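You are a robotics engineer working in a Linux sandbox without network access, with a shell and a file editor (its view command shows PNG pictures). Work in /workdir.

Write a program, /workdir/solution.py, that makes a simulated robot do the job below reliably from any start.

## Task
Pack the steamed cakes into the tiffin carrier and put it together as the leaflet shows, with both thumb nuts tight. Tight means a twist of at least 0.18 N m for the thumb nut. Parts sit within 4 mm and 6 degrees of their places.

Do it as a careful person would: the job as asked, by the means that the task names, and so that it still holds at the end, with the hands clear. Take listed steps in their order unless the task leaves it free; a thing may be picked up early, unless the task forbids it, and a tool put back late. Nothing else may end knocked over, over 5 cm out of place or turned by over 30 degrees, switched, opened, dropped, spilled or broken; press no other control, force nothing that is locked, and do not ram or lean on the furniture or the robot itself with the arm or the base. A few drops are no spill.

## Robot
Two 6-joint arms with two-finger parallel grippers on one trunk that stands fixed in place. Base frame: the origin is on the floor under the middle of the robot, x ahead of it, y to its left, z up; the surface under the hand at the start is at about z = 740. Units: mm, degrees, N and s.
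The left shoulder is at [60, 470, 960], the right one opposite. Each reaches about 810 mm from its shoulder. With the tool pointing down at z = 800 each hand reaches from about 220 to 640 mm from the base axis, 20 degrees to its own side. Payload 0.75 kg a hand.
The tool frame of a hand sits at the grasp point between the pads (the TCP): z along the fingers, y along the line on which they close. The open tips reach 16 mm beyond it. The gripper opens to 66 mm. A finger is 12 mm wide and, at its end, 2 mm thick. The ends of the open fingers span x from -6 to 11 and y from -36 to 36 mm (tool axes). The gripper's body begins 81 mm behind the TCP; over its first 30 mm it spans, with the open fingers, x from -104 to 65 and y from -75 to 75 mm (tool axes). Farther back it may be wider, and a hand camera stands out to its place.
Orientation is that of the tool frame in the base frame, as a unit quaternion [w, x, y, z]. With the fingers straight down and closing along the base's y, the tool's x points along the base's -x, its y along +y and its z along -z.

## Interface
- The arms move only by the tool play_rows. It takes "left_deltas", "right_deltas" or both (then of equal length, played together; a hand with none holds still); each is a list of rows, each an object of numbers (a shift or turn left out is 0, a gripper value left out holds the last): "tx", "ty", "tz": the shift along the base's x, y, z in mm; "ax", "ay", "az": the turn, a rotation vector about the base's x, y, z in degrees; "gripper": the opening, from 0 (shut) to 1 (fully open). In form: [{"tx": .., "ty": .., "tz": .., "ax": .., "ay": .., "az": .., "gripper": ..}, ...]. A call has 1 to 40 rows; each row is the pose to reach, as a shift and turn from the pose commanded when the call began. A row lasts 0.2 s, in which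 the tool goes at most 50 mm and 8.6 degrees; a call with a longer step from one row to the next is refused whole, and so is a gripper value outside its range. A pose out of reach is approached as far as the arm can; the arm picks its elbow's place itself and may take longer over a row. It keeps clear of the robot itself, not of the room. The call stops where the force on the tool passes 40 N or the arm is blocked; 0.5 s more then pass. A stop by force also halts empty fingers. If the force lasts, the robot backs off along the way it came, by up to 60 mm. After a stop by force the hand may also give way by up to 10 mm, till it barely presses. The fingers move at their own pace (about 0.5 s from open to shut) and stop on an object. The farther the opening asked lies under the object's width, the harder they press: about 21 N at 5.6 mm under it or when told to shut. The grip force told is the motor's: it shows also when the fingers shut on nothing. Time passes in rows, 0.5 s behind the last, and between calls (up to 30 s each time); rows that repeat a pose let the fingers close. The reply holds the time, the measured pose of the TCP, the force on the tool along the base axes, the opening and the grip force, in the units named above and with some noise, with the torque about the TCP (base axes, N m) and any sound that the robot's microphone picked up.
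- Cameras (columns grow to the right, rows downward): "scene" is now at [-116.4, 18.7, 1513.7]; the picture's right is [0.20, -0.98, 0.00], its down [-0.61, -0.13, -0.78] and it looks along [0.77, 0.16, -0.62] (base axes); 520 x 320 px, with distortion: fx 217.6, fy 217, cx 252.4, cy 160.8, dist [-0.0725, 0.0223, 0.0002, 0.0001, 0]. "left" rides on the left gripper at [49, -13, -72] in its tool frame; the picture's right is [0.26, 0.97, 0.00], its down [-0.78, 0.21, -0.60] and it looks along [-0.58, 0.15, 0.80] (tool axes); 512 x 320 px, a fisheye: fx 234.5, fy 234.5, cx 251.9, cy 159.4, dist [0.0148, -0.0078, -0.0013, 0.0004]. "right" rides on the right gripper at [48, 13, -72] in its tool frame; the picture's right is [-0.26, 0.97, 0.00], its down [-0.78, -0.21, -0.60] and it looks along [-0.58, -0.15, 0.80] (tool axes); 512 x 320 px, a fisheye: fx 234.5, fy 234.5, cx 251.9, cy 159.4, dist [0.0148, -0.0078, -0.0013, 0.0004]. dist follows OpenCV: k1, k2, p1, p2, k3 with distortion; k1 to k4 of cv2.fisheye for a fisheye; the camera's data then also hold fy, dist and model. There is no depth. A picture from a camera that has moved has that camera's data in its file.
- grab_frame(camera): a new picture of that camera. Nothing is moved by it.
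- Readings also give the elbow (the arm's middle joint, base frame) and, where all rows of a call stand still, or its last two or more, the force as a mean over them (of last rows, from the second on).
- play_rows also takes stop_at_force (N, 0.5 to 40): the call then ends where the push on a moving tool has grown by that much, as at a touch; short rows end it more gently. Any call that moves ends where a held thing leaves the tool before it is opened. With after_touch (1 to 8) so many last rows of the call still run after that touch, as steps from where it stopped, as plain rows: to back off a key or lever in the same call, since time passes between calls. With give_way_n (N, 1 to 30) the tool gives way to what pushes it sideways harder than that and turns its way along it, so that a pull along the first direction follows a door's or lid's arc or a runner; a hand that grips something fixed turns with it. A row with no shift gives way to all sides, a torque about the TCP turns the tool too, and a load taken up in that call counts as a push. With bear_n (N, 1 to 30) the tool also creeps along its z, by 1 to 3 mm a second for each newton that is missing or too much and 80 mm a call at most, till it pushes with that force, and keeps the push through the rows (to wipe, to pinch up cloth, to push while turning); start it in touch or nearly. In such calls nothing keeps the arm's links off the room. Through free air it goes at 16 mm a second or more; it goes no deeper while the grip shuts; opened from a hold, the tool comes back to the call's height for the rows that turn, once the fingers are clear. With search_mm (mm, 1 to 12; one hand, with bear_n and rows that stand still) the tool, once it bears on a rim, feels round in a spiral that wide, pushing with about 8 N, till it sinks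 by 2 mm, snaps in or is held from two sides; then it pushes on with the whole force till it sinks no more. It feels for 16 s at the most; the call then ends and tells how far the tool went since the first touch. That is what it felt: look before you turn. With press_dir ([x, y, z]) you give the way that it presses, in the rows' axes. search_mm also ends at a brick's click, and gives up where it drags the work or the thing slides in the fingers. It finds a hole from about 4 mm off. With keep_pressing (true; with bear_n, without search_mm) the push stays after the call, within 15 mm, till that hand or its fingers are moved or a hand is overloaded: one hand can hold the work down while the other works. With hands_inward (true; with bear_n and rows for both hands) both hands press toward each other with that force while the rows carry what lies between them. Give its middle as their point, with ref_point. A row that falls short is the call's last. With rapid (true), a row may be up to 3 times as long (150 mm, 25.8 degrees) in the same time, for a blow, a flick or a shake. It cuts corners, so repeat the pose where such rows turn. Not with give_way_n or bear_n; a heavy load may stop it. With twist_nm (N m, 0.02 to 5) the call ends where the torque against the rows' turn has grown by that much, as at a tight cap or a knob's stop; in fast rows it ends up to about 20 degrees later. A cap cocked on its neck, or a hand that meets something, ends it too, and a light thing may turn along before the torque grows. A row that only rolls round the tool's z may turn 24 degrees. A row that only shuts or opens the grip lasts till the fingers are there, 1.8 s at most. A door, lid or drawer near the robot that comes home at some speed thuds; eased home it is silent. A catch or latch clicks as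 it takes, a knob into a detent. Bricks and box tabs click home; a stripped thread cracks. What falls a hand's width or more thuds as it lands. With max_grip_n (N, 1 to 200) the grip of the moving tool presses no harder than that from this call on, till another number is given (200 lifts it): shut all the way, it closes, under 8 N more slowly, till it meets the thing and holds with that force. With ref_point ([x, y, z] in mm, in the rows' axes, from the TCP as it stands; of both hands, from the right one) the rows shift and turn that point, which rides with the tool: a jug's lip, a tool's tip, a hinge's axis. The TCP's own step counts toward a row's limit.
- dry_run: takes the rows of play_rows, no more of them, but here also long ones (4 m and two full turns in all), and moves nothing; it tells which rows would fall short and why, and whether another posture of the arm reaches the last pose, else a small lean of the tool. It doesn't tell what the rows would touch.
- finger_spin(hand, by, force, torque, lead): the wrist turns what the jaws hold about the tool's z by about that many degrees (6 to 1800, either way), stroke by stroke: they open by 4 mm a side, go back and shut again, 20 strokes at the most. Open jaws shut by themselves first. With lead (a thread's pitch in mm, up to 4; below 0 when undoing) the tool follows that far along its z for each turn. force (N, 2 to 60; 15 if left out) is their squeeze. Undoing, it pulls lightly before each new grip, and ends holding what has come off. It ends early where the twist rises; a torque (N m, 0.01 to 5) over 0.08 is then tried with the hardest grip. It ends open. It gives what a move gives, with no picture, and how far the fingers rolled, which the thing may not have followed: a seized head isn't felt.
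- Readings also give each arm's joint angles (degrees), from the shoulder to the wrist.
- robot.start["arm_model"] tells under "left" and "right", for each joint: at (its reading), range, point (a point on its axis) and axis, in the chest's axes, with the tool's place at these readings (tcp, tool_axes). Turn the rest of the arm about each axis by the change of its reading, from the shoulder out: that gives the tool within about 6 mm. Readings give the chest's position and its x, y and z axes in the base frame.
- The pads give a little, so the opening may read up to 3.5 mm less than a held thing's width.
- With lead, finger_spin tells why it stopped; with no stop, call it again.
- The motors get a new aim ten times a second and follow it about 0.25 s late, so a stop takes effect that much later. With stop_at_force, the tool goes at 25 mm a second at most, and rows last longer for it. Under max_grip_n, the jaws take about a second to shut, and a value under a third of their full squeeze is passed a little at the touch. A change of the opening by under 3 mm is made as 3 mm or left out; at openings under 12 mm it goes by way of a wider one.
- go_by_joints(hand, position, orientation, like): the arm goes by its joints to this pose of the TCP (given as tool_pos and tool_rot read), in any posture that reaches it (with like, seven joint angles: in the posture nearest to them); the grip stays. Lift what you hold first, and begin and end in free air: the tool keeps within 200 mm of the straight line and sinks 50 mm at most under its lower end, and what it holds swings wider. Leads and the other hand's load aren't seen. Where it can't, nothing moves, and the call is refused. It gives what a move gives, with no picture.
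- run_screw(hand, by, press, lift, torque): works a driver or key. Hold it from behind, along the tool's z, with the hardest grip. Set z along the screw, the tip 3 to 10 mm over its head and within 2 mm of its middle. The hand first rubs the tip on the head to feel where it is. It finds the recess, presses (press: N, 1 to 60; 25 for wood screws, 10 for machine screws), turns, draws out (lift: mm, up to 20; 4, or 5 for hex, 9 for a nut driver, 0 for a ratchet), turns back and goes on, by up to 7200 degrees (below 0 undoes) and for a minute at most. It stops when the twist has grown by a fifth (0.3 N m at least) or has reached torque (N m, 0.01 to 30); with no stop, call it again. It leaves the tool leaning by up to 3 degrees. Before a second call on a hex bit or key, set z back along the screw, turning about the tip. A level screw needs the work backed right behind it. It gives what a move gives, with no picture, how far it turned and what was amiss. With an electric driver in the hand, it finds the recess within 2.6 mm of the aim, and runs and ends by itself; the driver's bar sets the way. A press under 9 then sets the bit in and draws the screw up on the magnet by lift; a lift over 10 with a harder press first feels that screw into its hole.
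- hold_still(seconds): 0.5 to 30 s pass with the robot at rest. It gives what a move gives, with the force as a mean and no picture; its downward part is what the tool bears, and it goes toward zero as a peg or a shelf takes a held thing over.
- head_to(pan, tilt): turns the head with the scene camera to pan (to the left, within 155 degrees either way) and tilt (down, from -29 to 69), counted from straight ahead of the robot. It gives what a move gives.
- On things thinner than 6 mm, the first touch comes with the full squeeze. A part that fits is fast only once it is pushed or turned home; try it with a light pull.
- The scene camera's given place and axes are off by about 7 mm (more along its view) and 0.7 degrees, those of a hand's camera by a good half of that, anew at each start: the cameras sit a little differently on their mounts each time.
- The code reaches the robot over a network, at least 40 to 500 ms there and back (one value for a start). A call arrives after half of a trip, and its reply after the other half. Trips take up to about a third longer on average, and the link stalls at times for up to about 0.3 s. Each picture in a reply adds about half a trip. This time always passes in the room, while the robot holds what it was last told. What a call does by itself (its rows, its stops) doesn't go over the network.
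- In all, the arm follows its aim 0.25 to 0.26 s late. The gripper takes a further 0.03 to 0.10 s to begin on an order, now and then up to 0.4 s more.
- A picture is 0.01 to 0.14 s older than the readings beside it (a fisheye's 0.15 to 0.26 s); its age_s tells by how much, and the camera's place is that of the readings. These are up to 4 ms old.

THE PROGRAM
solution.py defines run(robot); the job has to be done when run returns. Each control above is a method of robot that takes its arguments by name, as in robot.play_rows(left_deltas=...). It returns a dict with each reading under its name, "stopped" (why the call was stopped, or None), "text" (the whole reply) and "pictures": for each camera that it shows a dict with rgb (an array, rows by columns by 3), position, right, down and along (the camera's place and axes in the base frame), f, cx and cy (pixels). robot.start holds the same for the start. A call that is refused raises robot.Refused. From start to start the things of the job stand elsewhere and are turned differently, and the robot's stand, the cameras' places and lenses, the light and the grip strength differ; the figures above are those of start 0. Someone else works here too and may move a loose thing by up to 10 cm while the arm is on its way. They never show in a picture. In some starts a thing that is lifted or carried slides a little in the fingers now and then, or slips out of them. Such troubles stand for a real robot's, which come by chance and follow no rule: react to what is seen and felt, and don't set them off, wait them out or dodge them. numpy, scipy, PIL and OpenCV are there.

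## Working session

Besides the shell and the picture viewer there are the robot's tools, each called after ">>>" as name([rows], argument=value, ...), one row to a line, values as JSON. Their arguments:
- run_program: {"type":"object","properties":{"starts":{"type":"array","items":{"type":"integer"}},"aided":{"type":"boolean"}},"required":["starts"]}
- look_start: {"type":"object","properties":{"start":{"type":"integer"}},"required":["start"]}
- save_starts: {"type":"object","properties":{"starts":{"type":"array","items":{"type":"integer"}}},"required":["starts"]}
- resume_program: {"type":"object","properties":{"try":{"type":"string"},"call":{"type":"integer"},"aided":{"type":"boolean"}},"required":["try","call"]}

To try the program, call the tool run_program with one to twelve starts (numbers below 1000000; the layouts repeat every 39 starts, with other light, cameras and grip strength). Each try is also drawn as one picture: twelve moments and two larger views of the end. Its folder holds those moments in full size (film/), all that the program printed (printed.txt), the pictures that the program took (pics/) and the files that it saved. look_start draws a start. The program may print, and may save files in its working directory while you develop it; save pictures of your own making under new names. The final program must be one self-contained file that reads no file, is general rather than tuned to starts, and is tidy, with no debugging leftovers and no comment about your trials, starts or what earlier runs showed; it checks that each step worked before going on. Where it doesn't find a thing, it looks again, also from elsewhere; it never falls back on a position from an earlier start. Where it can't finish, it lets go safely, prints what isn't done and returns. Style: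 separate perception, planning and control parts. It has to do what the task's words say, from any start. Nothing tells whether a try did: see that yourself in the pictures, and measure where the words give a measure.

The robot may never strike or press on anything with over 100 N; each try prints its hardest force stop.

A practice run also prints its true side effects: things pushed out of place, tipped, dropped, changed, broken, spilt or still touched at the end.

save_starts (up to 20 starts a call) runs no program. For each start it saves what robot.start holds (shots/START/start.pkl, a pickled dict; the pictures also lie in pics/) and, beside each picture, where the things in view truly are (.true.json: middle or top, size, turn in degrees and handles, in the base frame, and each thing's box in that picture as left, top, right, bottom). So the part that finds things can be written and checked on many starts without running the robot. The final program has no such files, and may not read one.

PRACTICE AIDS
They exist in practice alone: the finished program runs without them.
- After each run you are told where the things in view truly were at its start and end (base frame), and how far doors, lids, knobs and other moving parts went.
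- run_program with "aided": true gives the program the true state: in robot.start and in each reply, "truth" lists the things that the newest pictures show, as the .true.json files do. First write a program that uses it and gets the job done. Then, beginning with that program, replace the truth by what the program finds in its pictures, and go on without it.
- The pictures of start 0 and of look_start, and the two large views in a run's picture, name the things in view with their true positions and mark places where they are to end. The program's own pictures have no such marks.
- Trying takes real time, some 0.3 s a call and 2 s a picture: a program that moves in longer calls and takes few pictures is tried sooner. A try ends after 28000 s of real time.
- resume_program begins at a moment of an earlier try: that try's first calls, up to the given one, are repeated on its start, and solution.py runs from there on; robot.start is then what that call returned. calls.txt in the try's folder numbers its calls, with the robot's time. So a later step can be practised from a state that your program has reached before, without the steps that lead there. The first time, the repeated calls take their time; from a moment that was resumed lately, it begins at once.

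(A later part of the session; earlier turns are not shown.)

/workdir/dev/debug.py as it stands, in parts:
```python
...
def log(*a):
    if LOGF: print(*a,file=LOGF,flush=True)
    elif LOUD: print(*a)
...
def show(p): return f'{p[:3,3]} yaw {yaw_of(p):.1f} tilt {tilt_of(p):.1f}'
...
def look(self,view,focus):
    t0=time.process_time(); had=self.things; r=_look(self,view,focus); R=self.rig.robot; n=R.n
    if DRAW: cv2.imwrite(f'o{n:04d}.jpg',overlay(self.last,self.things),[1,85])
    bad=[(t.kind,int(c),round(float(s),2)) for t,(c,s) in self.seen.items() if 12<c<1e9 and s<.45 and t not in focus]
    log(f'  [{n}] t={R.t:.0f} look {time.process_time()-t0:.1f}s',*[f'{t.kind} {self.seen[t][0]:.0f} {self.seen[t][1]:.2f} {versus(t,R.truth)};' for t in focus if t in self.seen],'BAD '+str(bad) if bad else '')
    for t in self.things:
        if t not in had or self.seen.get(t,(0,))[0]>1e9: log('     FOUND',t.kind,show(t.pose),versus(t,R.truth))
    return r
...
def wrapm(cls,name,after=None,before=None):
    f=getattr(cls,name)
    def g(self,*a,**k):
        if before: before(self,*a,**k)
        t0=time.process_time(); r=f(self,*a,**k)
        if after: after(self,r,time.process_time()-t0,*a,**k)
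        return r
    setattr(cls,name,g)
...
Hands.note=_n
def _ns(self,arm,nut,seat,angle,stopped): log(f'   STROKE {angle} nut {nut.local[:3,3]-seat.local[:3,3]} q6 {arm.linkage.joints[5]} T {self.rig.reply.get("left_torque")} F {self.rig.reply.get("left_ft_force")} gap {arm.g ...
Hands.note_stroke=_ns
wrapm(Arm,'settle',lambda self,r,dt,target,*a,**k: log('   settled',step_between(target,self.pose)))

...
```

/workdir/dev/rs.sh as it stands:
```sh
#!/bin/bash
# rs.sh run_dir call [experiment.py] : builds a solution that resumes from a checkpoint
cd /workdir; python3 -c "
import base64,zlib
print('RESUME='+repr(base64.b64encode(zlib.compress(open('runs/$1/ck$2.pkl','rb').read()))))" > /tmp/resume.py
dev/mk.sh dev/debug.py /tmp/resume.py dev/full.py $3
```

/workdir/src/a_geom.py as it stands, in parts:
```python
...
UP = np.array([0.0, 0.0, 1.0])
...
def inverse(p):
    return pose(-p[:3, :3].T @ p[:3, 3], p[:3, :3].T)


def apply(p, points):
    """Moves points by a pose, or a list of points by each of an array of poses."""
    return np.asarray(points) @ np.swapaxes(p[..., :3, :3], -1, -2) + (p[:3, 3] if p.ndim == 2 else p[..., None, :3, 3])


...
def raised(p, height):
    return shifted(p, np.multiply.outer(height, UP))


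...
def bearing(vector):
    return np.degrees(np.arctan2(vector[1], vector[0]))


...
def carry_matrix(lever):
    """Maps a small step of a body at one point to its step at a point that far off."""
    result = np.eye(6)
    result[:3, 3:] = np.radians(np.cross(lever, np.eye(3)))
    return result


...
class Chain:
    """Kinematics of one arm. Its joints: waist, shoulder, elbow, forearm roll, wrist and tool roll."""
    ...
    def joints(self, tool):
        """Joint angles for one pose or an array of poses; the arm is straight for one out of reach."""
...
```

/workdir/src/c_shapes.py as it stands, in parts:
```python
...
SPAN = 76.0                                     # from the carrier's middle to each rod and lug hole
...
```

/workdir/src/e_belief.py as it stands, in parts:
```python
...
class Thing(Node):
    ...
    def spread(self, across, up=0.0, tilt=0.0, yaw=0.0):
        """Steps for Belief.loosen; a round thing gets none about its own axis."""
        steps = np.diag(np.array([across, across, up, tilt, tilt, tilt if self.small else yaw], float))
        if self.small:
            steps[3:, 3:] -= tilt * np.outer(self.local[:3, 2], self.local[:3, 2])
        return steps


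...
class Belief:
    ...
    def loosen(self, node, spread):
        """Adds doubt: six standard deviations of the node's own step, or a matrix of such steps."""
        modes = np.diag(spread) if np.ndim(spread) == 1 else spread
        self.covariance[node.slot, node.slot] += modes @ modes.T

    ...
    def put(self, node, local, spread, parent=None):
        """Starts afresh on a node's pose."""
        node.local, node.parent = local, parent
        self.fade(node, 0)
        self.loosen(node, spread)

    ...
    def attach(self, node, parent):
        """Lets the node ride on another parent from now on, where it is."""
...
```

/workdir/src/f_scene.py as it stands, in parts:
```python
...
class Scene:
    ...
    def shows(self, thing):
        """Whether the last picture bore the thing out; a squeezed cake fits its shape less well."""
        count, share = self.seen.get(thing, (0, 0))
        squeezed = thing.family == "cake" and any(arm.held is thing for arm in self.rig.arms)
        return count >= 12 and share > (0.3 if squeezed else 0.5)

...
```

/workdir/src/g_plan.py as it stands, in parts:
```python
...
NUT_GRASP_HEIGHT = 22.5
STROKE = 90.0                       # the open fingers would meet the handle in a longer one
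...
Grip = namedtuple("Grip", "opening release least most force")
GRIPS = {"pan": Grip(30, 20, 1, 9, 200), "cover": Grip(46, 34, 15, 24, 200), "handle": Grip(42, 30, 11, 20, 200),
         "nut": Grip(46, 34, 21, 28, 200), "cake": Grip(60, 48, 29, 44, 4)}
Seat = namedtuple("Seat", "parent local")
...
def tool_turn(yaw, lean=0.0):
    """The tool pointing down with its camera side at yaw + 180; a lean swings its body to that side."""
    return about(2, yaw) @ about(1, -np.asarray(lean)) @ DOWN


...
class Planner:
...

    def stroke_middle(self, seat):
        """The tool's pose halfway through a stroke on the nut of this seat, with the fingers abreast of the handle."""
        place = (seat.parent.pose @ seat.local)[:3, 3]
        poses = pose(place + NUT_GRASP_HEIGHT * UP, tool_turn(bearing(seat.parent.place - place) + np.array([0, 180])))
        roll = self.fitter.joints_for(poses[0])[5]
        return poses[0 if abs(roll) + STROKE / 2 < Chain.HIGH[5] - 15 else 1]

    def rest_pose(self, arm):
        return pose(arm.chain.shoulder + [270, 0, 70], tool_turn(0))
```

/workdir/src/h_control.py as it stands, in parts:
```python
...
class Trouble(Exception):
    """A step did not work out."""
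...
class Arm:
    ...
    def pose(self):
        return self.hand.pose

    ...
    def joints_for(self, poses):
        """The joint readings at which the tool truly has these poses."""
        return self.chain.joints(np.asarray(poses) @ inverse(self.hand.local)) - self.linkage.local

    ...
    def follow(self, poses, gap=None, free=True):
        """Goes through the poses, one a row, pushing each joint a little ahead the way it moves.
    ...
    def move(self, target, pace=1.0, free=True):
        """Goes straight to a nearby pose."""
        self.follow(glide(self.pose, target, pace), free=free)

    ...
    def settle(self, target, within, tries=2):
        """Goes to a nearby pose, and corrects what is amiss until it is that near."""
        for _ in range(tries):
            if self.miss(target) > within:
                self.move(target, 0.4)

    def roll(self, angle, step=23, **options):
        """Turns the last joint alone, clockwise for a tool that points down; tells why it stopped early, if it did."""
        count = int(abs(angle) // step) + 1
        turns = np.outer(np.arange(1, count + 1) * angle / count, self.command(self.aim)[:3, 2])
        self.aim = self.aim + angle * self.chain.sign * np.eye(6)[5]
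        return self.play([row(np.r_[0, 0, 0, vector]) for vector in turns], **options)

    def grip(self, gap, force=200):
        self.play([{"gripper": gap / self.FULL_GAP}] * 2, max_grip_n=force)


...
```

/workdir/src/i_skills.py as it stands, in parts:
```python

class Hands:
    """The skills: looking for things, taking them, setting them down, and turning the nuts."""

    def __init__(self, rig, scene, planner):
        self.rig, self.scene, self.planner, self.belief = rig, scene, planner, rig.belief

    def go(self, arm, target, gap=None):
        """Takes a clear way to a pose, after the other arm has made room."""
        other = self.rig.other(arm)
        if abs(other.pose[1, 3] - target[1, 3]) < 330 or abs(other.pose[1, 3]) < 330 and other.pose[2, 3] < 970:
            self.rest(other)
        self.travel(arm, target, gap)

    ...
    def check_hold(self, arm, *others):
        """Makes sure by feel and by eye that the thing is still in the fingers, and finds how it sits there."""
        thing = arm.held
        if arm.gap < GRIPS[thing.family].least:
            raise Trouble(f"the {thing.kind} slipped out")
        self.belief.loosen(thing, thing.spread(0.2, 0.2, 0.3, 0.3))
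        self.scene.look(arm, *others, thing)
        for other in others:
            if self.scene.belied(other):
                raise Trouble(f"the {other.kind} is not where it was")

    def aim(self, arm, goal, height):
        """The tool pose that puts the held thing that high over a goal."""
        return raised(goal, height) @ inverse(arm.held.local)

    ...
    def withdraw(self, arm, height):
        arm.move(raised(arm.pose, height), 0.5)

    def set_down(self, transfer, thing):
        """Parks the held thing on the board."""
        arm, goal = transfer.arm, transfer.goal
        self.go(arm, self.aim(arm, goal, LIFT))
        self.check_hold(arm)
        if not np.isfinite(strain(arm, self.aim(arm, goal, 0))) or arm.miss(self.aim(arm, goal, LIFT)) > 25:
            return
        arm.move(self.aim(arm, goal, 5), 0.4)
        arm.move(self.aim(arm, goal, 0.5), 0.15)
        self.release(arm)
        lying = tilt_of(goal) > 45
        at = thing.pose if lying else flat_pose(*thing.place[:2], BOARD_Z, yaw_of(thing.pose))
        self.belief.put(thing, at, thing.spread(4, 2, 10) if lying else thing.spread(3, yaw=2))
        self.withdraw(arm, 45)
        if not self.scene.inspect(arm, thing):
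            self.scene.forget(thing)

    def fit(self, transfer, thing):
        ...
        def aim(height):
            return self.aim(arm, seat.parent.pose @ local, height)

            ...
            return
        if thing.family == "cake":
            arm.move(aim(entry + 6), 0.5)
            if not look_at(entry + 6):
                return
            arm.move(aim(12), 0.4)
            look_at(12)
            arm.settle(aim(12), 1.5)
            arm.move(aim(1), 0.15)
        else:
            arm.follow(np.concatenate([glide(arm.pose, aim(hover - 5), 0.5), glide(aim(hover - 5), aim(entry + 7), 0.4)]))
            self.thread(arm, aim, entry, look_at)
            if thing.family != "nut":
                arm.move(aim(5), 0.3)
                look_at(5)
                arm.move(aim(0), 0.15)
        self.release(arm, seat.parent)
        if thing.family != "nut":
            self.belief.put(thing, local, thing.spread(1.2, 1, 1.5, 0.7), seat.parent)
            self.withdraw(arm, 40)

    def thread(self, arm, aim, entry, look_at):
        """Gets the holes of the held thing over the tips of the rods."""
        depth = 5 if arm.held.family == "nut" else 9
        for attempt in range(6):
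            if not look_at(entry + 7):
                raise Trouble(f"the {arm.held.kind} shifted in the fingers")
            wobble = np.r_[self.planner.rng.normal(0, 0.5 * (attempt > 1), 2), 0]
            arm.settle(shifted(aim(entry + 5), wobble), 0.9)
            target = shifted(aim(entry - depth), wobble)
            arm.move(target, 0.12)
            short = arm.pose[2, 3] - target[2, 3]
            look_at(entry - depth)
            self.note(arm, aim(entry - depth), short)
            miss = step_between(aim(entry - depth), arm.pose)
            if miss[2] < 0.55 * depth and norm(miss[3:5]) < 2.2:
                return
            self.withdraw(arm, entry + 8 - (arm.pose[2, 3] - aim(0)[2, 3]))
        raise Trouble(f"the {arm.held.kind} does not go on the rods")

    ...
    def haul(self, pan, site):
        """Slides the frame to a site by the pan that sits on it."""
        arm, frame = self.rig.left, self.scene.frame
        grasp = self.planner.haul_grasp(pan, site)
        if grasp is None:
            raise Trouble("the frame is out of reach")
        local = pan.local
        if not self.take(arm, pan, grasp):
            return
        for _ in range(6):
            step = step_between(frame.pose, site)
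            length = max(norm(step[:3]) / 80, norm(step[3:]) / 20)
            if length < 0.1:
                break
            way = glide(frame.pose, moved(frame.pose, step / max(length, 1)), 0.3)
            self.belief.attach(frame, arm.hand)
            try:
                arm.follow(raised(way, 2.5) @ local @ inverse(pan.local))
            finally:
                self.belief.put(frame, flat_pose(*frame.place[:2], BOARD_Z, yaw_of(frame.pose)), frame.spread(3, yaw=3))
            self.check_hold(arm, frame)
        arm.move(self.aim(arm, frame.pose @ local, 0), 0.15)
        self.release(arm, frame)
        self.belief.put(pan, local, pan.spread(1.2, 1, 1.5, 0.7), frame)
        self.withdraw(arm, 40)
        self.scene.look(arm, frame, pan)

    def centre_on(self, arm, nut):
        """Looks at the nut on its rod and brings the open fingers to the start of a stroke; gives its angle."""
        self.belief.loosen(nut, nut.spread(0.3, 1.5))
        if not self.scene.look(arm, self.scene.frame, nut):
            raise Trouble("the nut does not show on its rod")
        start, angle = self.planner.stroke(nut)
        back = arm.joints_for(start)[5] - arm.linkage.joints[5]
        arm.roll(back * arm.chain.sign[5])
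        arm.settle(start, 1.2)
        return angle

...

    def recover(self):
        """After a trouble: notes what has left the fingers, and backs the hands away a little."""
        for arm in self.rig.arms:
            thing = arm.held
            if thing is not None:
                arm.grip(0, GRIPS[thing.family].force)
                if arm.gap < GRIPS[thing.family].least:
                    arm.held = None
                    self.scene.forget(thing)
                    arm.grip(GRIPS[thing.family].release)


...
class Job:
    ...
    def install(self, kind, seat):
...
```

View /workdir/runs/017_start21/film.png

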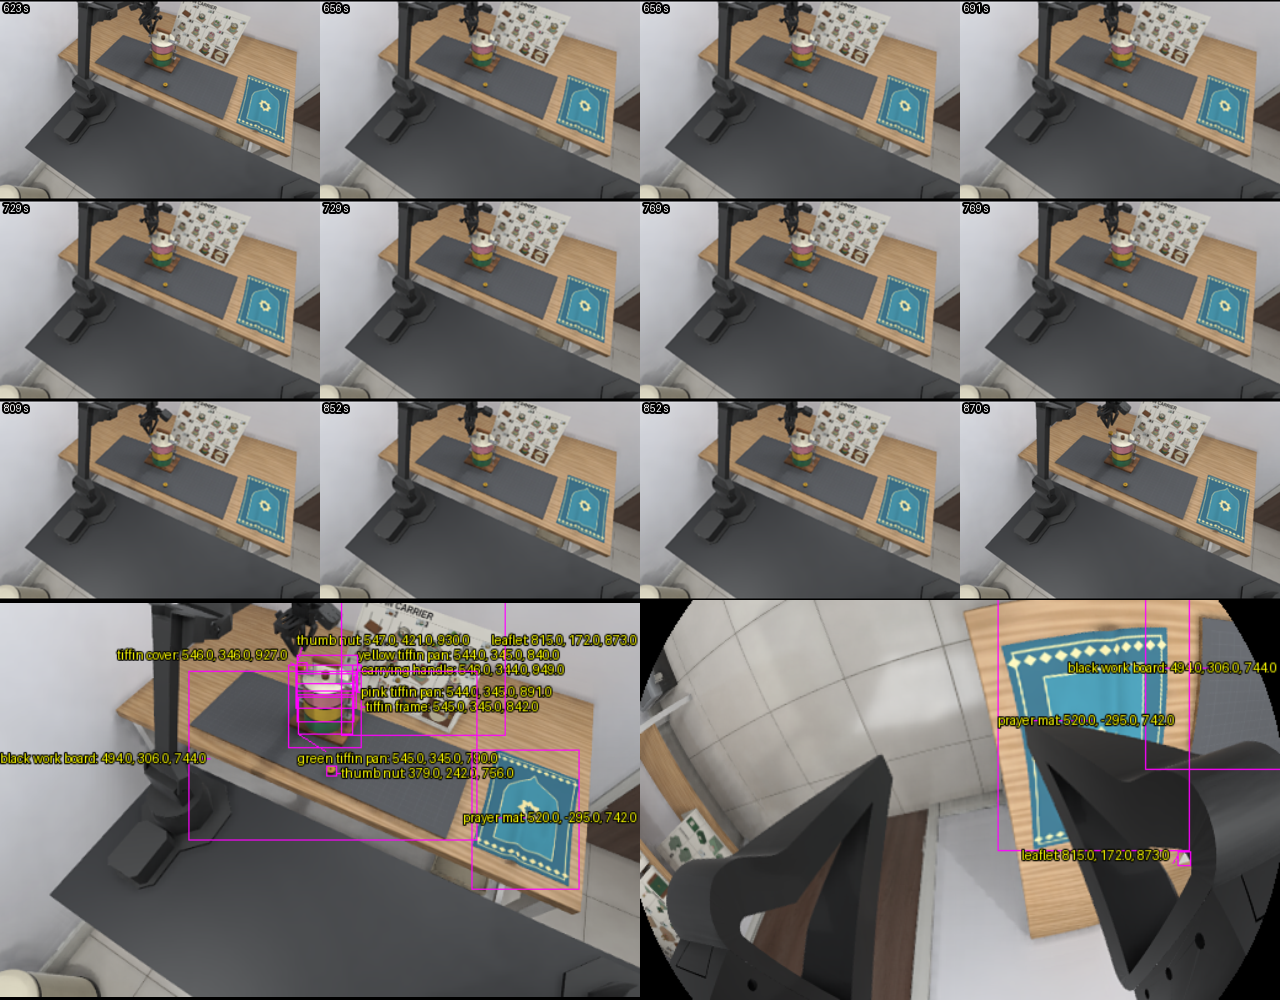

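```bash
cd /workdir && python3 - <<'EOF'
p='src/i_skills.py'; s=open(p).read()
a=s.index('    def centre_on(self'); b=s.index('    def recover(self')
s=s[:a]+'''    def watch_nut(self, arm, nut, turned=0.0):
        """Finds the carrier and the height of the nut again; the carrier may have turned along by so much."""
        frame = self.scene.frame
        self.belief.loosen(arm.hand, [0.5, 0.5, 0, 0, 0, 1])
        self.belief.loosen(frame, frame.spread(1.5, yaw=1))
        self.belief.loosen(frame, carry_matrix(frame.place - nut.place)[:, 5:] * turned / 4)
        self.belief.loosen(nut, nut.spread(0, 1))
        self.scene.look(arm, frame, nut)
        if not self.scene.shows(frame):
            raise Trouble("the carrier is not where it was")

    def roll_to(self, arm, seat, angle):
        """Turns the open fingers to that angle from the middle of a stroke."""
        middle = arm.joints_for(self.planner.stroke_middle(seat, arm.pose))[5]
        arm.roll((middle - arm.aim[5]) * arm.chain.sign[5] + angle)

    def stroke(self, arm, seat, angle, force, step, twist):
        """Grips the nut, turns it and lets go; tells how far it went, and whether the twist stopped it."""
        self.roll_to(arm, seat, -angle / 2)
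        arm.grip(0, force)
        gripped, start = GRIPS["nut"].least < arm.gap < GRIPS["nut"].most, arm.linkage.joints[5]
        stopped = gripped and arm.roll(angle, step, twist_nm=twist)
        arm.grip(GRIPS["nut"].release)
        if not gripped:
            raise Trouble("the fingers missed the nut")
        return abs(arm.linkage.joints[5] - start), "torque" in (stopped or "")

    def screw(self, nut, seat):
        """Runs a nut down its rod and tightens it. The hand stays in one place, so that the carrier does too."""
        arm = self.rig.left
        self.go(arm, raised(self.planner.stroke_middle(seat), 35), 40)
        self.watch_nut(arm, nut)
        arm.move(self.planner.stroke_middle(seat, arm.pose), 0.4)
        try:
            self.run_down(arm, nut, seat)
            self.tighten(arm, nut, seat)
        finally:
            self.roll_to(arm, seat, 0)
            self.withdraw(arm, 45)

    def run_down(self, arm, nut, seat):
        stopped = False
        for batch in range(20):
            self.roll_to(arm, seat, 0)
            self.watch_nut(arm, nut)
            if stopped and nut.local[2, 3] - seat.local[2, 3] < 3:
                return
            arm.settle(self.planner.stroke_middle(seat, arm.pose), 3 if batch else 1.2)
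            arm.grip(GRIPS["nut"].release)
            stopped = any(self.stroke(arm, seat, STROKE, 12, 23, 0.12)[1] for _ in range(4))
            stopped = stopped or nut.local[2, 3] - seat.local[2, 3] < 1.5 and batch >= 7
        raise Trouble("the nut does not run down")

    def tighten(self, arm, nut, seat):
        """Turns slowly with the full grip until the twist stops two strokes running; a weak grip is asked for less."""
        confirmed = False
        for twist in (TIGHT + 0.12,) * 8 + (TIGHT + 0.08,) * 3 + (TIGHT + 0.04,) * 3:
            turned, stopped = self.stroke(arm, seat, 40, 200, 2.5, twist)
            self.watch_nut(arm, nut, turned)
            if stopped and confirmed:
                return
            confirmed = stopped
        raise Trouble("the nut does not get tight")

'''+s[b:]
s=s.replace('''        thing = arm.held
        arm.grip(GRIPS[thing.family].release)
        self.belief.attach(thing, parent)
        arm.held = None
''','''        thing, at = arm.held, arm.pose
        self.belief.attach(thing, parent)
        arm.held = None
        arm.grip(GRIPS[thing.family].release)
        arm.settle(at, 3.5, tries=1)
''')
s=s.replace("arm.move(self.aim(arm, goal, 0.5), 0.15)","arm.move(self.aim(arm, goal, 0.5), 0.15, free=False)")
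s=s.replace("arm.move(aim(1), 0.15)","arm.move(aim(1), 0.15, free=False)")
s=s.replace("arm.move(aim(0), 0.15)","arm.move(aim(0), 0.15, free=False)")
s=s.replace("arm.move(target, 0.12)","arm.move(target, 0.12, free=False)")
s=s.replace("arm.follow(raised(way, 2.5) @ local @ inverse(pan.local))","arm.follow(raised(way, 2.5) @ local @ inverse(pan.local), free=False)")
s=s.replace("arm.move(self.aim(arm, frame.pose @ local, 0), 0.15)","arm.move(self.aim(arm, frame.pose @ local, 0), 0.15, free=False)")
s=s.replace('''        if thing.family != "nut":
            self.belief.put(thing, local, thing.spread(1.2, 1, 1.5, 0.7), seat.parent)
            self.withdraw(arm, 40)
''','''        if thing.family == "nut":
            self.belief.put(thing, raised(local, entry - 6), thing.spread(0.2, 2), seat.parent)
        else:
            self.belief.put(thing, local, thing.spread(1.2, 1, 1.5, 0.7), seat.parent)
        self.withdraw(arm, 40)
''')
s=s.replace('''class Hands:''','''TIGHT = 0.18    # N m


class Hands:''')
open(p,'w').write(s)
p='src/g_plan.py'; s=open(p).read()
a=s.index('    def stroke_middle'); b=s.index('    def rest_pose')
s=s[:a]+'''    def stroke_middle(self, seat, near=None):
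        """The tool's pose halfway through a stroke on the nut of this seat, with the fingers abreast of the handle.

        Of the two, it is the one nearer to a given pose, or else the one that shows the carrier if the wrist allows.
        """
        place = (seat.parent.pose @ seat.local)[:3, 3]
        facing, averted = pose(place + NUT_GRASP_HEIGHT * UP, tool_turn(bearing(seat.parent.place - place) + np.array([0, 180])))
        if near is not None:
            return facing if near[:3, 0] @ facing[:3, 0] > 0 else averted
        return facing if abs(self.fitter.joints_for(facing)[5]) + STROKE / 2 < Chain.HIGH[5] - 10 else averted

'''+s[b:]
s=s.replace('"nut": Grip(46, 34, 21, 28, 200)','"nut": Grip(46, 33, 21, 28, 200)')
open(p,'w').write(s)
p='dev/debug.py'; s=open(p).read()
a=s.index('def _ns('); b=s.index('wrapm(Arm,\'settle\'')
s=s[:a]+'''def _ns(self,r,dt,arm,seat,angle,force,step,twist):
    if r[1] or force>100: log(f'   STROKE {r[0]:.0f} {r[1]} twist {twist:.2f} q6 {arm.linkage.joints[5]} frame {show(self.scene.frame.pose)}',[(x['centre'][2],x['yaw']) for x in self.rig.robot.truth or [] if 'nut' in x['name'] and x['centre'][2]>900])
wrapm(Hands,'stroke',_ns)
wrapm(Hands,'watch_nut',lambda self,r,dt,arm,nut,*a: log(f'     nut {nut.local[:3,3]} in tool {apply(inverse(arm.pose),nut.place+9.5*UP)} frame {show(self.scene.frame.pose)}'))
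'''+s[b:]
open(p,'w').write(s)
EOF
cat > dev/e1.py <<'EOF'
def experiment(job,R):
    np.set_printoptions(precision=2)
    arm=job.rig.left; sc=job.scene; B=job.rig.belief; H=job.hands; nut=[t for t in sc.stock if t.kind=='nut' and t.parent is not None][0]
    side=np.sign(nut.local[0,3]); seat=Seat(sc.frame,pose((side*SPAN,0,174))); seat2=Seat(sc.frame,pose((-side*SPAN,0,174)))
    def st(tag):
        r=job.rig.reply
        tn=[x for x in R.truth or [] if 'nut' in x['name'] and x['centre'][2]>900]; tf=[x for x in R.truth or [] if 'frame' in x['name']]
        log(f'[{R.n}] t={R.t:.0f}',tag,arm.linkage.joints[5],'F',r['left_ft_force'],'T',r['left_torque'][2],arm.gap,[(x['centre'],x['yaw']) for x in tn+tf])
    H.tighten(arm,nut,seat); H.roll_to(arm,seat,0); H.withdraw(arm,45); job.fitted.append(nut)
    job.install('nut',seat2); MARK2(job)
    H.go(arm,raised(job.planner.stroke_middle(seat),35),40); H.watch_nut(arm,nut); arm.move(job.planner.stroke_middle(seat),.4); H.watch_nut(arm,nut); arm.settle(job.planner.stroke_middle(seat),1.2); arm.grip(33)
    for k in range(6):
        H.roll_to(arm,seat,-20); arm.grip(0)
        for j in range(8): arm.roll(5,3); st('creep')
        arm.grip(33); H.watch_nut(arm,nut,40)
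    H.withdraw(arm,45)
    job.finish=lambda:None
EOF
dev/rs.sh 017_start21 463 dev/e1.py
```

```text
(no output)
```

>>> resume_program(try="017_start21", call=463, aided=true)

```text
start 21: the program ran to its end; ended at 1204 s after 272 calls; force stops 0; side effects: none; picture: runs/018_start21/film.png
truly, at the start (base frame, mm): tiffin frame middle [549.0, 305.0, 842.0], turned -91.0 degrees; green tiffin pan middle [579.0, 522.0, 774.0], turned -91.0 degrees; green steamed cake middle [400.0, 707.0, 768.0], turned 64.0 degrees; green steamed cake middle [486.0, -59.0, 768.0], turned -91.0 degrees; yellow tiffin pan middle [569.0, 86.0, 774.0], turned -91.0 degrees; brown steamed cake middle [518.0, 713.0, 768.0], turned 54.0 degrees; brown steamed cake middle [569.0, -42.0, 768.0], turned -7.0 degrees; pink tiffin pan middle [372.0, 526.0, 774.0], turned 78.0 degrees; pink steamed cake middle [594.0, 702.0, 768.0], turned -41.0 degrees; pink steamed cake middle [344.0, -68.0, 768.0], turned -120.0 degrees; tiffin cover middle [388.0, 96.0, 760.0], turned -70.0 degrees; carrying handle middle [436.0, 307.0, 778.0], turned -91.0 degrees; thumb nut middle [358.0, 371.0, 756.0], turned 95.0 degrees; thumb nut middle [379.0, 242.0, 756.0], turned 164.0 degrees; black work board middle [494.0, 306.0, 744.0], turned -91.0 degrees
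truly, at the end (base frame, mm): tiffin frame middle [530.0, 339.0, 842.0], turned -99.0 degrees; green tiffin pan middle [529.0, 340.0, 790.0], turned -99.0 degrees; yellow tiffin pan middle [529.0, 341.0, 840.0], turned -99.0 degrees; pink tiffin pan middle [529.0, 340.0, 890.0], turned -99.0 degrees; tiffin cover middle [530.0, 340.0, 926.0], turned 81.0 degrees; carrying handle middle [529.0, 338.0, 948.0], turned 80.0 degrees; thumb nut middle [542.0, 415.0, 930.0], turned 120.0 degrees; thumb nut middle [518.0, 264.0, 931.0], turned 121.0 degrees; black work board middle [494.0, 306.0, 744.0], turned -91.0 degrees; prayer mat middle [520.0, -295.0, 742.0], its own corners [[342.0, -177.0, 741.0], [342.0, -416.0, 741.0], [699.0, -418.0, 741.0], [699.0, -171.0, 741.0]], 100% lying open; leaflet middle [815.0, 172.0, 873.0], turned -97.0 degrees
Trying again: the fingers missed the nut
robot 1204s real 917s cpu 21s calls 735
```

```bash
cd /workdir && grep -v "stopped in row" runs/018_start21/log.txt | cut -c1-220 | head -170
```

```text
  -- tighten [463]
   STROKE 20 True twist 0.30 q6 -84.3 frame [548.13 343.52 749.  ] yaw -90.8 tilt 0.0 [(930.0, 168.0)]
  [468] t=825 look 0.7s frame 792 0.60 true[2 0 0] tilt 0/0 dyaw -0; nut 91 0.87 true[ 3 -1  2] tilt 0/0; 
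     nut [-75.73   0.22 175.27] in tool [-0.11  0.31 11.39] frame [547.93 343.52 749.  ] yaw -91.0 tilt 0.0
   STROKE 38 False twist 0.30 q6 -105.0 frame [547.93 343.52 749.  ] yaw -91.0 tilt 0.0 [(930.0, 141.0)]
  [473] t=837 look 0.7s frame 708 0.61 true[ 2 -1  0] tilt 0/0 dyaw -0; nut 95 0.95 true[ 3 -1  1] tilt 0/0; 
     nut [-75.73   0.23 174.78] in tool [-0.13  0.36 11.9 ] frame [547.61 342.98 749.  ] yaw -91.3 tilt 0.0
   STROKE 22 True twist 0.30 q6 -88.7 frame [547.61 342.98 749.  ] yaw -91.3 tilt 0.0 [(930.0, 118.0)]
  [478] t=846 look 0.7s frame 770 0.62 true[ 2 -2  0] tilt 0/0 dyaw -0; nut 96 0.71 true[ 3 -2 -1] tilt 0/0; 
     nut [-75.73   0.23 172.7 ] in tool [-1.37  0.38 13.95] frame [548.02 342.13 749.  ] yaw -91.1 tilt 0.0
   STROKE 17 True twist 0.30 q6 -83.9 frame [548.02 342.13 749.  ] yaw -91.1 tilt 0.0 [(930.0, 117.0)]
  [483] t=854 look 0.7s frame 815 0.63 true[ 2 -2  0] tilt 0/0 dyaw -0; nut 94 0.66 true[ 3 -2 -1] tilt 0/0; 
     nut [-75.74   0.24 172.41] in tool [-1.03  0.25 14.09] frame [547.96 342.24 749.  ] yaw -91.1 tilt 0.0
  PLAN nut [380.32 241.15 749.  ] yaw 0.0 tilt 0.0 left pick -> seat [546.46 266.25 923.  ] yaw -91.1 tilt 0.0 cost 6.5 lean 0>0 (0.2s)
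  [487] t=862 look 0.2s nut 82 0.96 true[ 5 -1  0] tilt 0/0; 
   settled [ 0.73 -0.63  0.23 -0.34 -0.15  0.35]
   TAKE nut True gap 24.1
  [491] t=868 look 0.2s nut 57 1.00 true[ 5 -1  0] tilt 0/0; 
     in hand [ 0.33  0.38 21.72] axis [  0.17  -0.48 -57.3 ] gap 24.1
  PLAN nut [382.72 240.68 775.8 ] yaw -30.0 tilt 0.2 left held -> seat [546.57 266.64 923.  ] yaw 88.9 tilt 0.0 cost 4.1 lean 1>1 (0.0s)
  -- fit [491]
  [493] t=874 look 0.5s frame 689 0.57 true[2 0 0] tilt 0/0 dyaw -0; nut 57 0.96 true[3 1 0] tilt 0/0; 
     in hand [ 0.22  0.34 21.86] axis [  0.09  -0.41 -57.3 ] gap 24.1
  [495] t=876 look 0.5s frame 740 0.58 true[2 0 0] tilt 0/0 dyaw -0; nut 58 0.93 true[1 0 1] tilt 0/0; 
     in hand [ 0.22  0.37 21.95] axis [ -0.01  -0.49 -57.3 ] gap 24.1
   settled [-0.06  0.77 -0.1  -0.08 -0.08  0.04]
  [498] t=880 look 0.5s frame 733 0.57 true[2 0 0] tilt 0/0 dyaw -0; nut 56 0.82 true[2 1 1] tilt 0/0; 
     in hand [-0.03  0.29 21.75] axis [ -0.24  -0.46 -57.3 ] gap 23.5
   THREAD nut short -1.3 miss [ 0.25  0.91 -1.33 -0.3   0.16  0.05] rel [ 75.2    0.17 180.67] yaw -179.9 tilt 0.3 F [-3.4, 0.9, -4.2]
   settled [-0.94 -0.41  0.38  0.3   0.37  0.08]
  -- screw [500]
  [502] t=886 look 0.7s frame 790 0.69 true[2 1 0] tilt 0/0 dyaw -0; nut 94 0.81 true[2 0 0] tilt 0/0; 
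     nut [ 75.98   0.11 179.86] in tool [ 1.51 -1.39 38.54] frame [547.8  345.37 749.  ] yaw -91.1 tilt 0.0
  [505] t=890 look 0.7s frame 796 0.61 true[2 2 0] tilt 0/0 dyaw -0; nut 102 0.87 true[2 1 0] tilt 0/0; 
     nut [ 76.04   0.15 179.58] in tool [ 0.1   1.24 10.48] frame [547.96 345.67 749.  ] yaw -91.1 tilt 0.0
   settled [ 0.5  -0.23 -0.06  0.02 -0.36  0.28]
  [525] t=920 look 0.7s frame 751 0.61 true[2 1 0] tilt 0/0 dyaw -0; nut 94 0.87 true[3 1 2] tilt 2/0; 
     nut [ 75.73   1.12 180.39] in tool [ 1.28 -0.61  7.21] frame [547.22 344.76 749.  ] yaw -91.2 tilt 0.0
   settled [-1.16  0.34  1.12  0.06  0.3  -0.15]
  [545] t=951 look 0.6s frame 762 0.60 true[2 0 0] tilt 0/0 dyaw 0; nut 93 0.89 true[3 1 2] tilt 1/0; 
     nut [ 75.67   1.08 179.12] in tool [-0.04  0.3  10.43] frame [546.01 344.23 749.  ] yaw -91.8 tilt 0.0
   settled [ 0.54 -0.35  0.37 -0.05 -0.04  0.2 ]
  [565] t=982 look 0.6s frame 765 0.59 true[2 2 0] tilt 0/0 dyaw 0; nut 93 0.89 true[3 0 1] tilt 1/0; 
     nut [ 77.59   1.44 177.93] in tool [-0.6   0.32  9.42] frame [544.88 344.61 749.  ] yaw -92.5 tilt 0.0
   settled [-1.15 -0.71  0.12 -0.1   0.11  0.15]
  [585] t=1012 look 0.6s frame 738 0.57 true[2 1 0] tilt 0/0 dyaw -0; nut 92 0.78 true[3 0 2] tilt 1/0; 
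     nut [ 77.36   1.24 177.91] in tool [ 1.66  0.39 10.45] frame [542.93 343.47 749.  ] yaw -93.4 tilt 0.0
   settled [ 1.3  -0.04  1.42  0.08 -0.11  0.06]
  [605] t=1042 look 0.7s frame 741 0.54 true[2 1 0] tilt 0/0 dyaw 0; nut 93 0.83 true[3 0 3] tilt 1/0; 
     nut [ 77.19   1.17 177.36] in tool [ 0.42  0.26 10.1 ] frame [541.71 343.26 749.  ] yaw -93.7 tilt 0.0
   settled [ 1.33 -0.82  0.46 -0.26 -0.34 -1.67]
   STROKE 49 True twist 0.12 q6 104.2 frame [541.71 343.26 749.  ] yaw -93.7 tilt 0.0 [(930.0, 134.0), (931.0, 163.0)]
  [620] t=1066 look 0.6s frame 747 0.61 true[2 1 0] tilt 0/0 dyaw 0; nut 103 0.74 true[2 0 3] tilt 1/0; 
     nut [ 77.12   1.14 177.29] in tool [-1.43 -0.76 13.12] frame [542.1 342.5 749. ] yaw -93.6 tilt 0.0
   settled [ 0.15 -2.42  3.42 -0.57 -0.24 -0.28]
PRINT Trying again: the fingers missed the nut
  -- screw [630]
  [632] t=1085 look 1.0s frame 736 0.60 true[1 0 0] tilt 0/0 dyaw 0; nut 88 0.66 true[3 0 3] tilt 1/0; 
     nut [ 76.98   1.14 177.89] in tool [ 8.92 14.81 44.01] frame [534.27 337.92 749.  ] yaw -97.7 tilt 0.0
  [635] t=1089 look 0.6s frame 781 0.55 true[2 0 0] tilt 0/0 dyaw 0; nut 102 0.79 true[4 0 3] tilt 1/0; 
     nut [ 76.9    1.11 177.02] in tool [ 1.09 -0.44  9.7 ] frame [534.81 338.2  749.  ] yaw -97.6 tilt 0.0
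   settled [ 0.66  0.13 -0.28 -0.22 -0.17  0.33]
   STROKE 28 True twist 0.12 q6 121.1 frame [534.81 338.2  749.  ] yaw -97.6 tilt 0.0 [(930.0, 131.0), (931.0, 131.0)]
  [642] t=1097 look 0.5s frame 746 0.61 true[2 2 0] tilt 0/0 dyaw 0; nut 85 0.75 true[3 1 2] tilt 1/0; 
     nut [ 76.92   1.16 176.63] in tool [-3.28  2.85 10.17] frame [532.7 338.8 749. ] yaw -98.6 tilt 0.0
  -- tighten [642]
   STROKE 9 True twist 0.30 q6 114.3 frame [532.7 338.8 749. ] yaw -98.6 tilt 0.0 [(930.0, 131.0), (931.0, 122.0)]
  [647] t=1104 look 0.5s frame 701 0.65 true[2 1 0] tilt 0/0 dyaw 1; nut 96 0.86 true[3 0 3] tilt 1/0; 
     nut [ 76.88   1.14 177.08] in tool [-0.65 -0.    9.87] frame [533.12 336.92 749.  ] yaw -98.3 tilt 0.0
   STROKE 6 True twist 0.30 q6 118.5 frame [533.12 336.92 749.  ] yaw -98.3 tilt 0.0 [(930.0, 131.0), (931.0, 122.0)]
  [652] t=1110 look 0.4s frame 655 0.68 true[2 1 0] tilt 0/0 dyaw 1; nut 91 0.80 true[3 0 3] tilt 1/0; 
     nut [ 76.84   1.14 177.25] in tool [-0.72  0.05 10.05] frame [533.04 337.08 749.  ] yaw -98.2 tilt 0.0
  [655] t=1114 look 0.4s frame 730 0.64 true[2 1 0] tilt 0/0 dyaw 0; nut 84 0.76 true[3 0 3] tilt 1/0; 
   SITS nut True off [0.82 1.14 3.11] tilt 0.7 true[3 0 3] tilt 1/0
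  [658] t=1123 look 0.5s frame 807 0.57 true[1 0 0] tilt 0/0 dyaw -0; nut 87 0.95 true[ 2 -1  0] tilt 0/0; 
     nut [-75.71   0.25 173.38] in tool [-3.93 -0.42 49.09] frame [532.49 336.2  749.  ] yaw -99.2 tilt 0.0
  [660] t=1126 look 0.6s frame 802 0.55 true[2 0 0] tilt 0/0 dyaw -0; nut 100 0.74 true[ 2 -1  1] tilt 0/0; 
     nut [-75.72   0.26 174.23] in tool [ 0.77  1.45 10.94] frame [532.78 336.46 749.  ] yaw -99.2 tilt 0.0
   settled [ 0.62 -0.95 -0.17 -0.12 -0.15  0.23]
[665] t=1132 creep -77.3 F [6.2, -1.2, 1.7] T 0.56 24.1 [([543.0, 412.0, 930.0], 130.0), ([520.0, 261.0, 931.0], 122.0), ([531.0, 336.0, 842.0], -99.0)]
[666] t=1133 creep -82.5 F [7.4, -1.2, 4.2] T 0.51 24.5 [([543.0, 412.0, 930.0], 130.0), ([520.0, 261.0, 931.0], 122.0), ([531.0, 336.0, 842.0], -99.0)]
[667] t=1134 creep -87.8 F [5.8, 0.5, 2.5] T 0.46 24.7 [([543.0, 412.0, 930.0], 130.0), ([520.0, 261.0, 931.0], 122.0), ([531.0, 336.0, 842.0], -99.0)]
[668] t=1135 creep -92.7 F [5.5, -0.1, 1.3] T 0.33 24.5 [([543.0, 412.0, 930.0], 129.0), ([520.0, 261.0, 931.0], 122.0), ([531.0, 336.0, 842.0], -99.0)]
[669] t=1136 creep -98.1 F [-2.8, 0.9, 0.0] T 0.25 23.6 [([542.0, 412.0, 930.0], 129.0), ([520.0, 262.0, 931.0], 122.0), ([531.0, 337.0, 842.0], -99.0)]
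[670] t=1137 creep -102.9 F [-4.4, 0.9, -0.3] T 0.27 23.1 [([541.0, 413.0, 930.0], 130.0), ([519.0, 262.0, 931.0], 122.0), ([530.0, 337.0, 842.0], -98.0)]
[671] t=1138 creep -107.6 F [-0.5, 2.3, -0.4] T 0.31 22.8 [([541.0, 413.0, 930.0], 130.0), ([519.0, 262.0, 931.0], 122.0), ([530.0, 337.0, 842.0], -98.0)]
[672] t=1139 creep -112.6 F [-0.2, 1.5, 0.6] T 0.39 22.8 [([540.0, 413.0, 930.0], 130.0), ([519.0, 262.0, 931.0], 122.0), ([530.0, 337.0, 842.0], -98.0)]
  [674] t=1140 look 0.6s frame 687 0.60 true[2 0 0] tilt 0/0 dyaw -0; nut 97 0.91 true[ 2 -1  1] tilt 0/0; 
     nut [-75.71   0.27 174.19] in tool [-1.37 -1.22 12.23] frame [531.82 336.9  749.  ] yaw -98.4 tilt 0.0
[677] t=1144 creep -76.5 F [2.7, -1.0, 1.7] T 0.55 23.8 [([542.0, 413.0, 930.0], 129.0), ([519.0, 263.0, 931.0], 122.0), ([531.0, 338.0, 842.0], -98.0)]
[678] t=1145 creep -81.8 F [-1.8, -0.6, -0.6] T 0.49 24.1 [([542.0, 413.0, 930.0], 128.0), ([519.0, 263.0, 931.0], 122.0), ([531.0, 338.0, 842.0], -99.0)]
[679] t=1146 creep -86.7 F [1.6, 0.2, 1.9] T 0.51 24.5 [([542.0, 413.0, 930.0], 128.0), ([519.0, 263.0, 931.0], 122.0), ([531.0, 338.0, 842.0], -99.0)]
[680] t=1147 creep -92.0 F [3.7, 1.2, 0.0] T 0.07 24.5 [([543.0, 413.0, 930.0], 128.0), ([519.0, 263.0, 931.0], 122.0), ([531.0, 338.0, 842.0], -99.0)]
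[681] t=1148 creep -97.4 F [2.7, 1.1, 1.1] T 0.28 23.8 [([542.0, 413.0, 930.0], 128.0), ([519.0, 263.0, 931.0], 122.0), ([531.0, 338.0, 842.0], -99.0)]
[682] t=1149 creep -102.1 F [2.1, 0.3, 0.7] T 0.3 23.1 [([542.0, 413.0, 930.0], 128.0), ([519.0, 263.0, 931.0], 122.0), ([531.0, 338.0, 842.0], -99.0)]
[683] t=1150 creep -107.1 F [7.9, 0.8, 0.6] T 0.32 22.8 [([542.0, 413.0, 930.0], 128.0), ([519.0, 263.0, 931.0], 122.0), ([531.0, 338.0, 842.0], -99.0)]
[684] t=1151 creep -111.9 F [1.0, 1.8, 0.0] T 0.41 22.8 [([542.0, 413.0, 930.0], 128.0), ([519.0, 263.0, 931.0], 122.0), ([531.0, 338.0, 842.0], -99.0)]
  [686] t=1152 look 0.5s frame 698 0.63 true[ 1 -1  0] tilt 0/0 dyaw -0; nut 95 0.89 true[ 3 -1  1] tilt 0/0; 
     nut [-75.7    0.28 174.17] in tool [-0.28  0.41 12.59] frame [532.35 337.2  749.  ] yaw -99.3 tilt 0.0
[689] t=1156 creep -77.4 F [2.3, -0.4, 1.6] T 0.64 23.6 [([542.0, 413.0, 930.0], 127.0), ([519.0, 263.0, 931.0], 122.0), ([531.0, 338.0, 842.0], -99.0)]
[690] t=1157 creep -82.5 F [8.8, -0.4, 4.4] T 0.55 24.1 [([542.0, 413.0, 930.0], 127.0), ([519.0, 263.0, 931.0], 121.0), ([531.0, 338.0, 842.0], -99.0)]
[691] t=1158 creep -87.9 F [4.4, 0.3, 1.3] T 0.5 24.5 [([542.0, 413.0, 930.0], 126.0), ([519.0, 263.0, 931.0], 121.0), ([531.0, 338.0, 842.0], -99.0)]
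[692] t=1159 creep -93.4 F [-0.9, 0.5, 0.6] T 0.16 24.3 [([542.0, 413.0, 930.0], 126.0), ([519.0, 263.0, 931.0], 122.0), ([531.0, 338.0, 842.0], -99.0)]
[693] t=1160 creep -98.1 F [3.2, 1.2, 0.1] T 0.31 23.6 [([542.0, 413.0, 930.0], 126.0), ([519.0, 263.0, 931.0], 122.0), ([531.0, 338.0, 842.0], -99.0)]
[694] t=1161 creep -103.1 F [3.9, 1.4, -0.7] T 0.28 23.0 [([542.0, 413.0, 930.0], 126.0), ([519.0, 263.0, 931.0], 122.0), ([530.0, 338.0, 842.0], -99.0)]
[695] t=1162 creep -107.9 F [-4.3, 2.7, -0.3] T 0.34 22.6 [([540.0, 414.0, 930.0], 127.0), ([519.0, 263.0, 931.0], 122.0), ([529.0, 339.0, 842.0], -98.0)]
[696] t=1163 creep -112.8 F [4.7, 1.8, 0.6] T 0.39 22.6 [([540.0, 414.0, 930.0], 127.0), ([519.0, 264.0, 931.0], 122.0), ([529.0, 339.0, 842.0], -98.0)]
  [698] t=1164 look 0.6s frame 696 0.61 true[ 2 -1  0] tilt 0/0 dyaw -1; nut 83 0.94 true[ 3 -1  1] tilt 0/0; 
     nut [-75.7    0.28 174.12] in tool [-0.28 -2.22 12.97] frame [530.97 337.89 749.  ] yaw -98.6 tilt 0.0
[701] t=1168 creep -77.1 F [0.6, -1.4, 1.7] T 0.61 23.6 [([541.0, 414.0, 930.0], 126.0), ([519.0, 264.0, 931.0], 122.0), ([530.0, 339.0, 842.0], -99.0)]
[702] t=1169 creep -82.0 F [-4.6, 0.2, 0.2] T 0.57 24.1 [([541.0, 414.0, 930.0], 125.0), ([519.0, 264.0, 931.0], 122.0), ([530.0, 339.0, 842.0], -99.0)]
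[703] t=1170 creep -87.3 F [-0.4, 0.3, 2.3] T 0.5 24.7 [([542.0, 414.0, 930.0], 125.0), ([519.0, 264.0, 931.0], 122.0), ([530.0, 339.0, 842.0], -99.0)]
[704] t=1171 creep -92.2 F [-2.5, 0.0, -0.1] T 0.42 24.8 [([542.0, 414.0, 930.0], 124.0), ([519.0, 264.0, 931.0], 122.0), ([530.0, 339.0, 842.0], -99.0)]
[705] t=1172 creep -97.4 F [0.3, -1.3, 0.9] T 0.34 24.8 [([542.0, 414.0, 930.0], 124.0), ([519.0, 264.0, 931.0], 122.0), ([530.0, 339.0, 842.0], -99.0)]
[706] t=1173 creep -102.7 F [-2.6, -0.1, 0.6] T 0.26 24.7 [([542.0, 414.0, 930.0], 124.0), ([519.0, 264.0, 931.0], 122.0), ([530.0, 339.0, 842.0], -99.0)]
[707] t=1174 creep -107.6 F [-3.1, -0.2, 0.4] T 0.17 24.3 [([542.0, 414.0, 930.0], 124.0), ([519.0, 264.0, 931.0], 122.0), ([530.0, 339.0, 842.0], -99.0)]
[708] t=1175 creep -112.7 F [-2.6, 1.4, 1.4] T 0.09 23.6 [([542.0, 414.0, 930.0], 124.0), ([519.0, 264.0, 931.0], 122.0), ([530.0, 339.0, 842.0], -99.0)]
  [710] t=1176 look 0.7s frame 720 0.60 true[2 0 0] tilt 0/0 dyaw -0; nut 96 0.89 true[ 2 -1  1] tilt 0/0; 
     nut [-75.7    0.29 174.11] in tool [ 1.25 -0.36 13.04] frame [531.84 338.57 749.  ] yaw -99.4 tilt 0.0
[713] t=1180 creep -77.4 F [0.5, -1.0, -0.3] T 0.74 23.5 [([542.0, 414.0, 930.0], 124.0), ([519.0, 264.0, 931.0], 122.0), ([530.0, 339.0, 842.0], -99.0)]
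[714] t=1181 creep -82.4 F [0.6, 0.1, 0.3] T 0.64 24.0 [([542.0, 414.0, 930.0], 123.0), ([519.0, 264.0, 931.0], 121.0), ([530.0, 339.0, 842.0], -99.0)]
[715] t=1182 creep -87.6 F [5.6, 1.1, 2.8] T 0.56 24.5 [([542.0, 414.0, 930.0], 123.0), ([519.0, 264.0, 931.0], 121.0), ([530.0, 339.0, 842.0], -99.0)]
[716] t=1184 creep -92.7 F [5.0, 0.3, 2.5] T 0.5 24.7 [([542.0, 414.0, 930.0], 122.0), ([519.0, 264.0, 931.0], 121.0), ([530.0, 339.0, 842.0], -99.0)]
[717] t=1184 creep -98.2 F [0.8, 2.1, 0.9] T 0.25 24.7 [([542.0, 414.0, 930.0], 122.0), ([518.0, 264.0, 931.0], 121.0), ([530.0, 339.0, 842.0], -99.0)]
[718] t=1186 creep -103.4 F [-3.4, 3.0, 0.0] T 0.29 24.0 [([542.0, 414.0, 930.0], 122.0), ([518.0, 264.0, 931.0], 122.0), ([530.0, 339.0, 842.0], -99.0)]
[719] t=1186 creep -108.4 F [6.3, 1.5, 0.7] T 0.28 23.3 [([542.0, 414.0, 930.0], 122.0), ([518.0, 264.0, 931.0], 122.0), ([530.0, 339.0, 842.0], -99.0)]
[720] t=1188 creep -113.1 F [10.3, 0.7, 2.6] T 0.33 23.0 [([542.0, 414.0, 930.0], 122.0), ([518.0, 264.0, 931.0], 122.0), ([530.0, 339.0, 842.0], -99.0)]
  [722] t=1189 look 0.7s frame 697 0.62 true[2 0 0] tilt 0/0 dyaw -0; nut 98 0.91 true[ 2 -1  1] tilt 0/0; 
     nut [-75.69   0.3  174.14] in tool [-0.19 -0.85 13.08] frame [531.68 338.71 749.  ] yaw -99.3 tilt 0.0
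[725] t=1193 creep -77.4 F [0.0, 0.0, 0.6] T 0.62 23.1 [([542.0, 415.0, 930.0], 122.0), ([518.0, 264.0, 931.0], 122.0), ([530.0, 339.0, 842.0], -99.0)]
[726] t=1194 creep -82.9 F [1.7, -0.9, 3.1] T 0.64 23.6 [([542.0, 415.0, 930.0], 122.0), ([518.0, 264.0, 931.0], 122.0), ([530.0, 339.0, 842.0], -99.0)]
[727] t=1195 creep -87.7 F [2.5, 1.1, 3.5] T 0.59 24.1 [([542.0, 415.0, 930.0], 121.0), ([518.0, 264.0, 931.0], 121.0), ([530.0, 339.0, 842.0], -99.0)]
[728] t=1196 creep -92.9 F [1.1, 0.2, 0.9] T 0.52 24.5 [([542.0, 415.0, 930.0], 121.0), ([518.0, 264.0, 931.0], 121.0), ([530.0, 339.0, 842.0], -99.0)]
[729] t=1197 creep -98.0 F [2.8, 1.3, 0.5] T 0.48 24.7 [([542.0, 415.0, 930.0], 121.0), ([518.0, 264.0, 931.0], 121.0), ([530.0, 339.0, 842.0], -99.0)]
[730] t=1198 creep -102.8 F [-1.0, 0.3, 0.2] T 0.59 24.1 [([542.0, 415.0, 930.0], 120.0), ([518.0, 264.0, 931.0], 121.0), ([530.0, 339.0, 842.0], -99.0)]
[731] t=1199 creep -108.5 F [0.4, 0.9, 0.2] T 0.33 23.3 [([542.0, 415.0, 930.0], 120.0), ([518.0, 264.0, 931.0], 121.0), ([530.0, 340.0, 842.0], -99.0)]
[732] t=1200 creep -113.4 F [6.5, 1.3, 0.0] T 0.34 22.8 [([542.0, 415.0, 930.0], 120.0), ([518.0, 264.0, 931.0], 121.0), ([530.0, 339.0, 842.0], -99.0)]
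  [734] t=1201 look 0.7s frame 719 0.63 true[1 0 0] tilt 0/0 dyaw -0; nut 95 0.89 true[ 2 -2  1] tilt 0/0; 
     nut [-75.69   0.31 174.03] in tool [ 0.75 -0.96 13.39] frame [531.44 338.67 749.  ] yaw -99.5 tilt 0.0
PRINT robot 1204s real 917s cpu 21s calls 735
```

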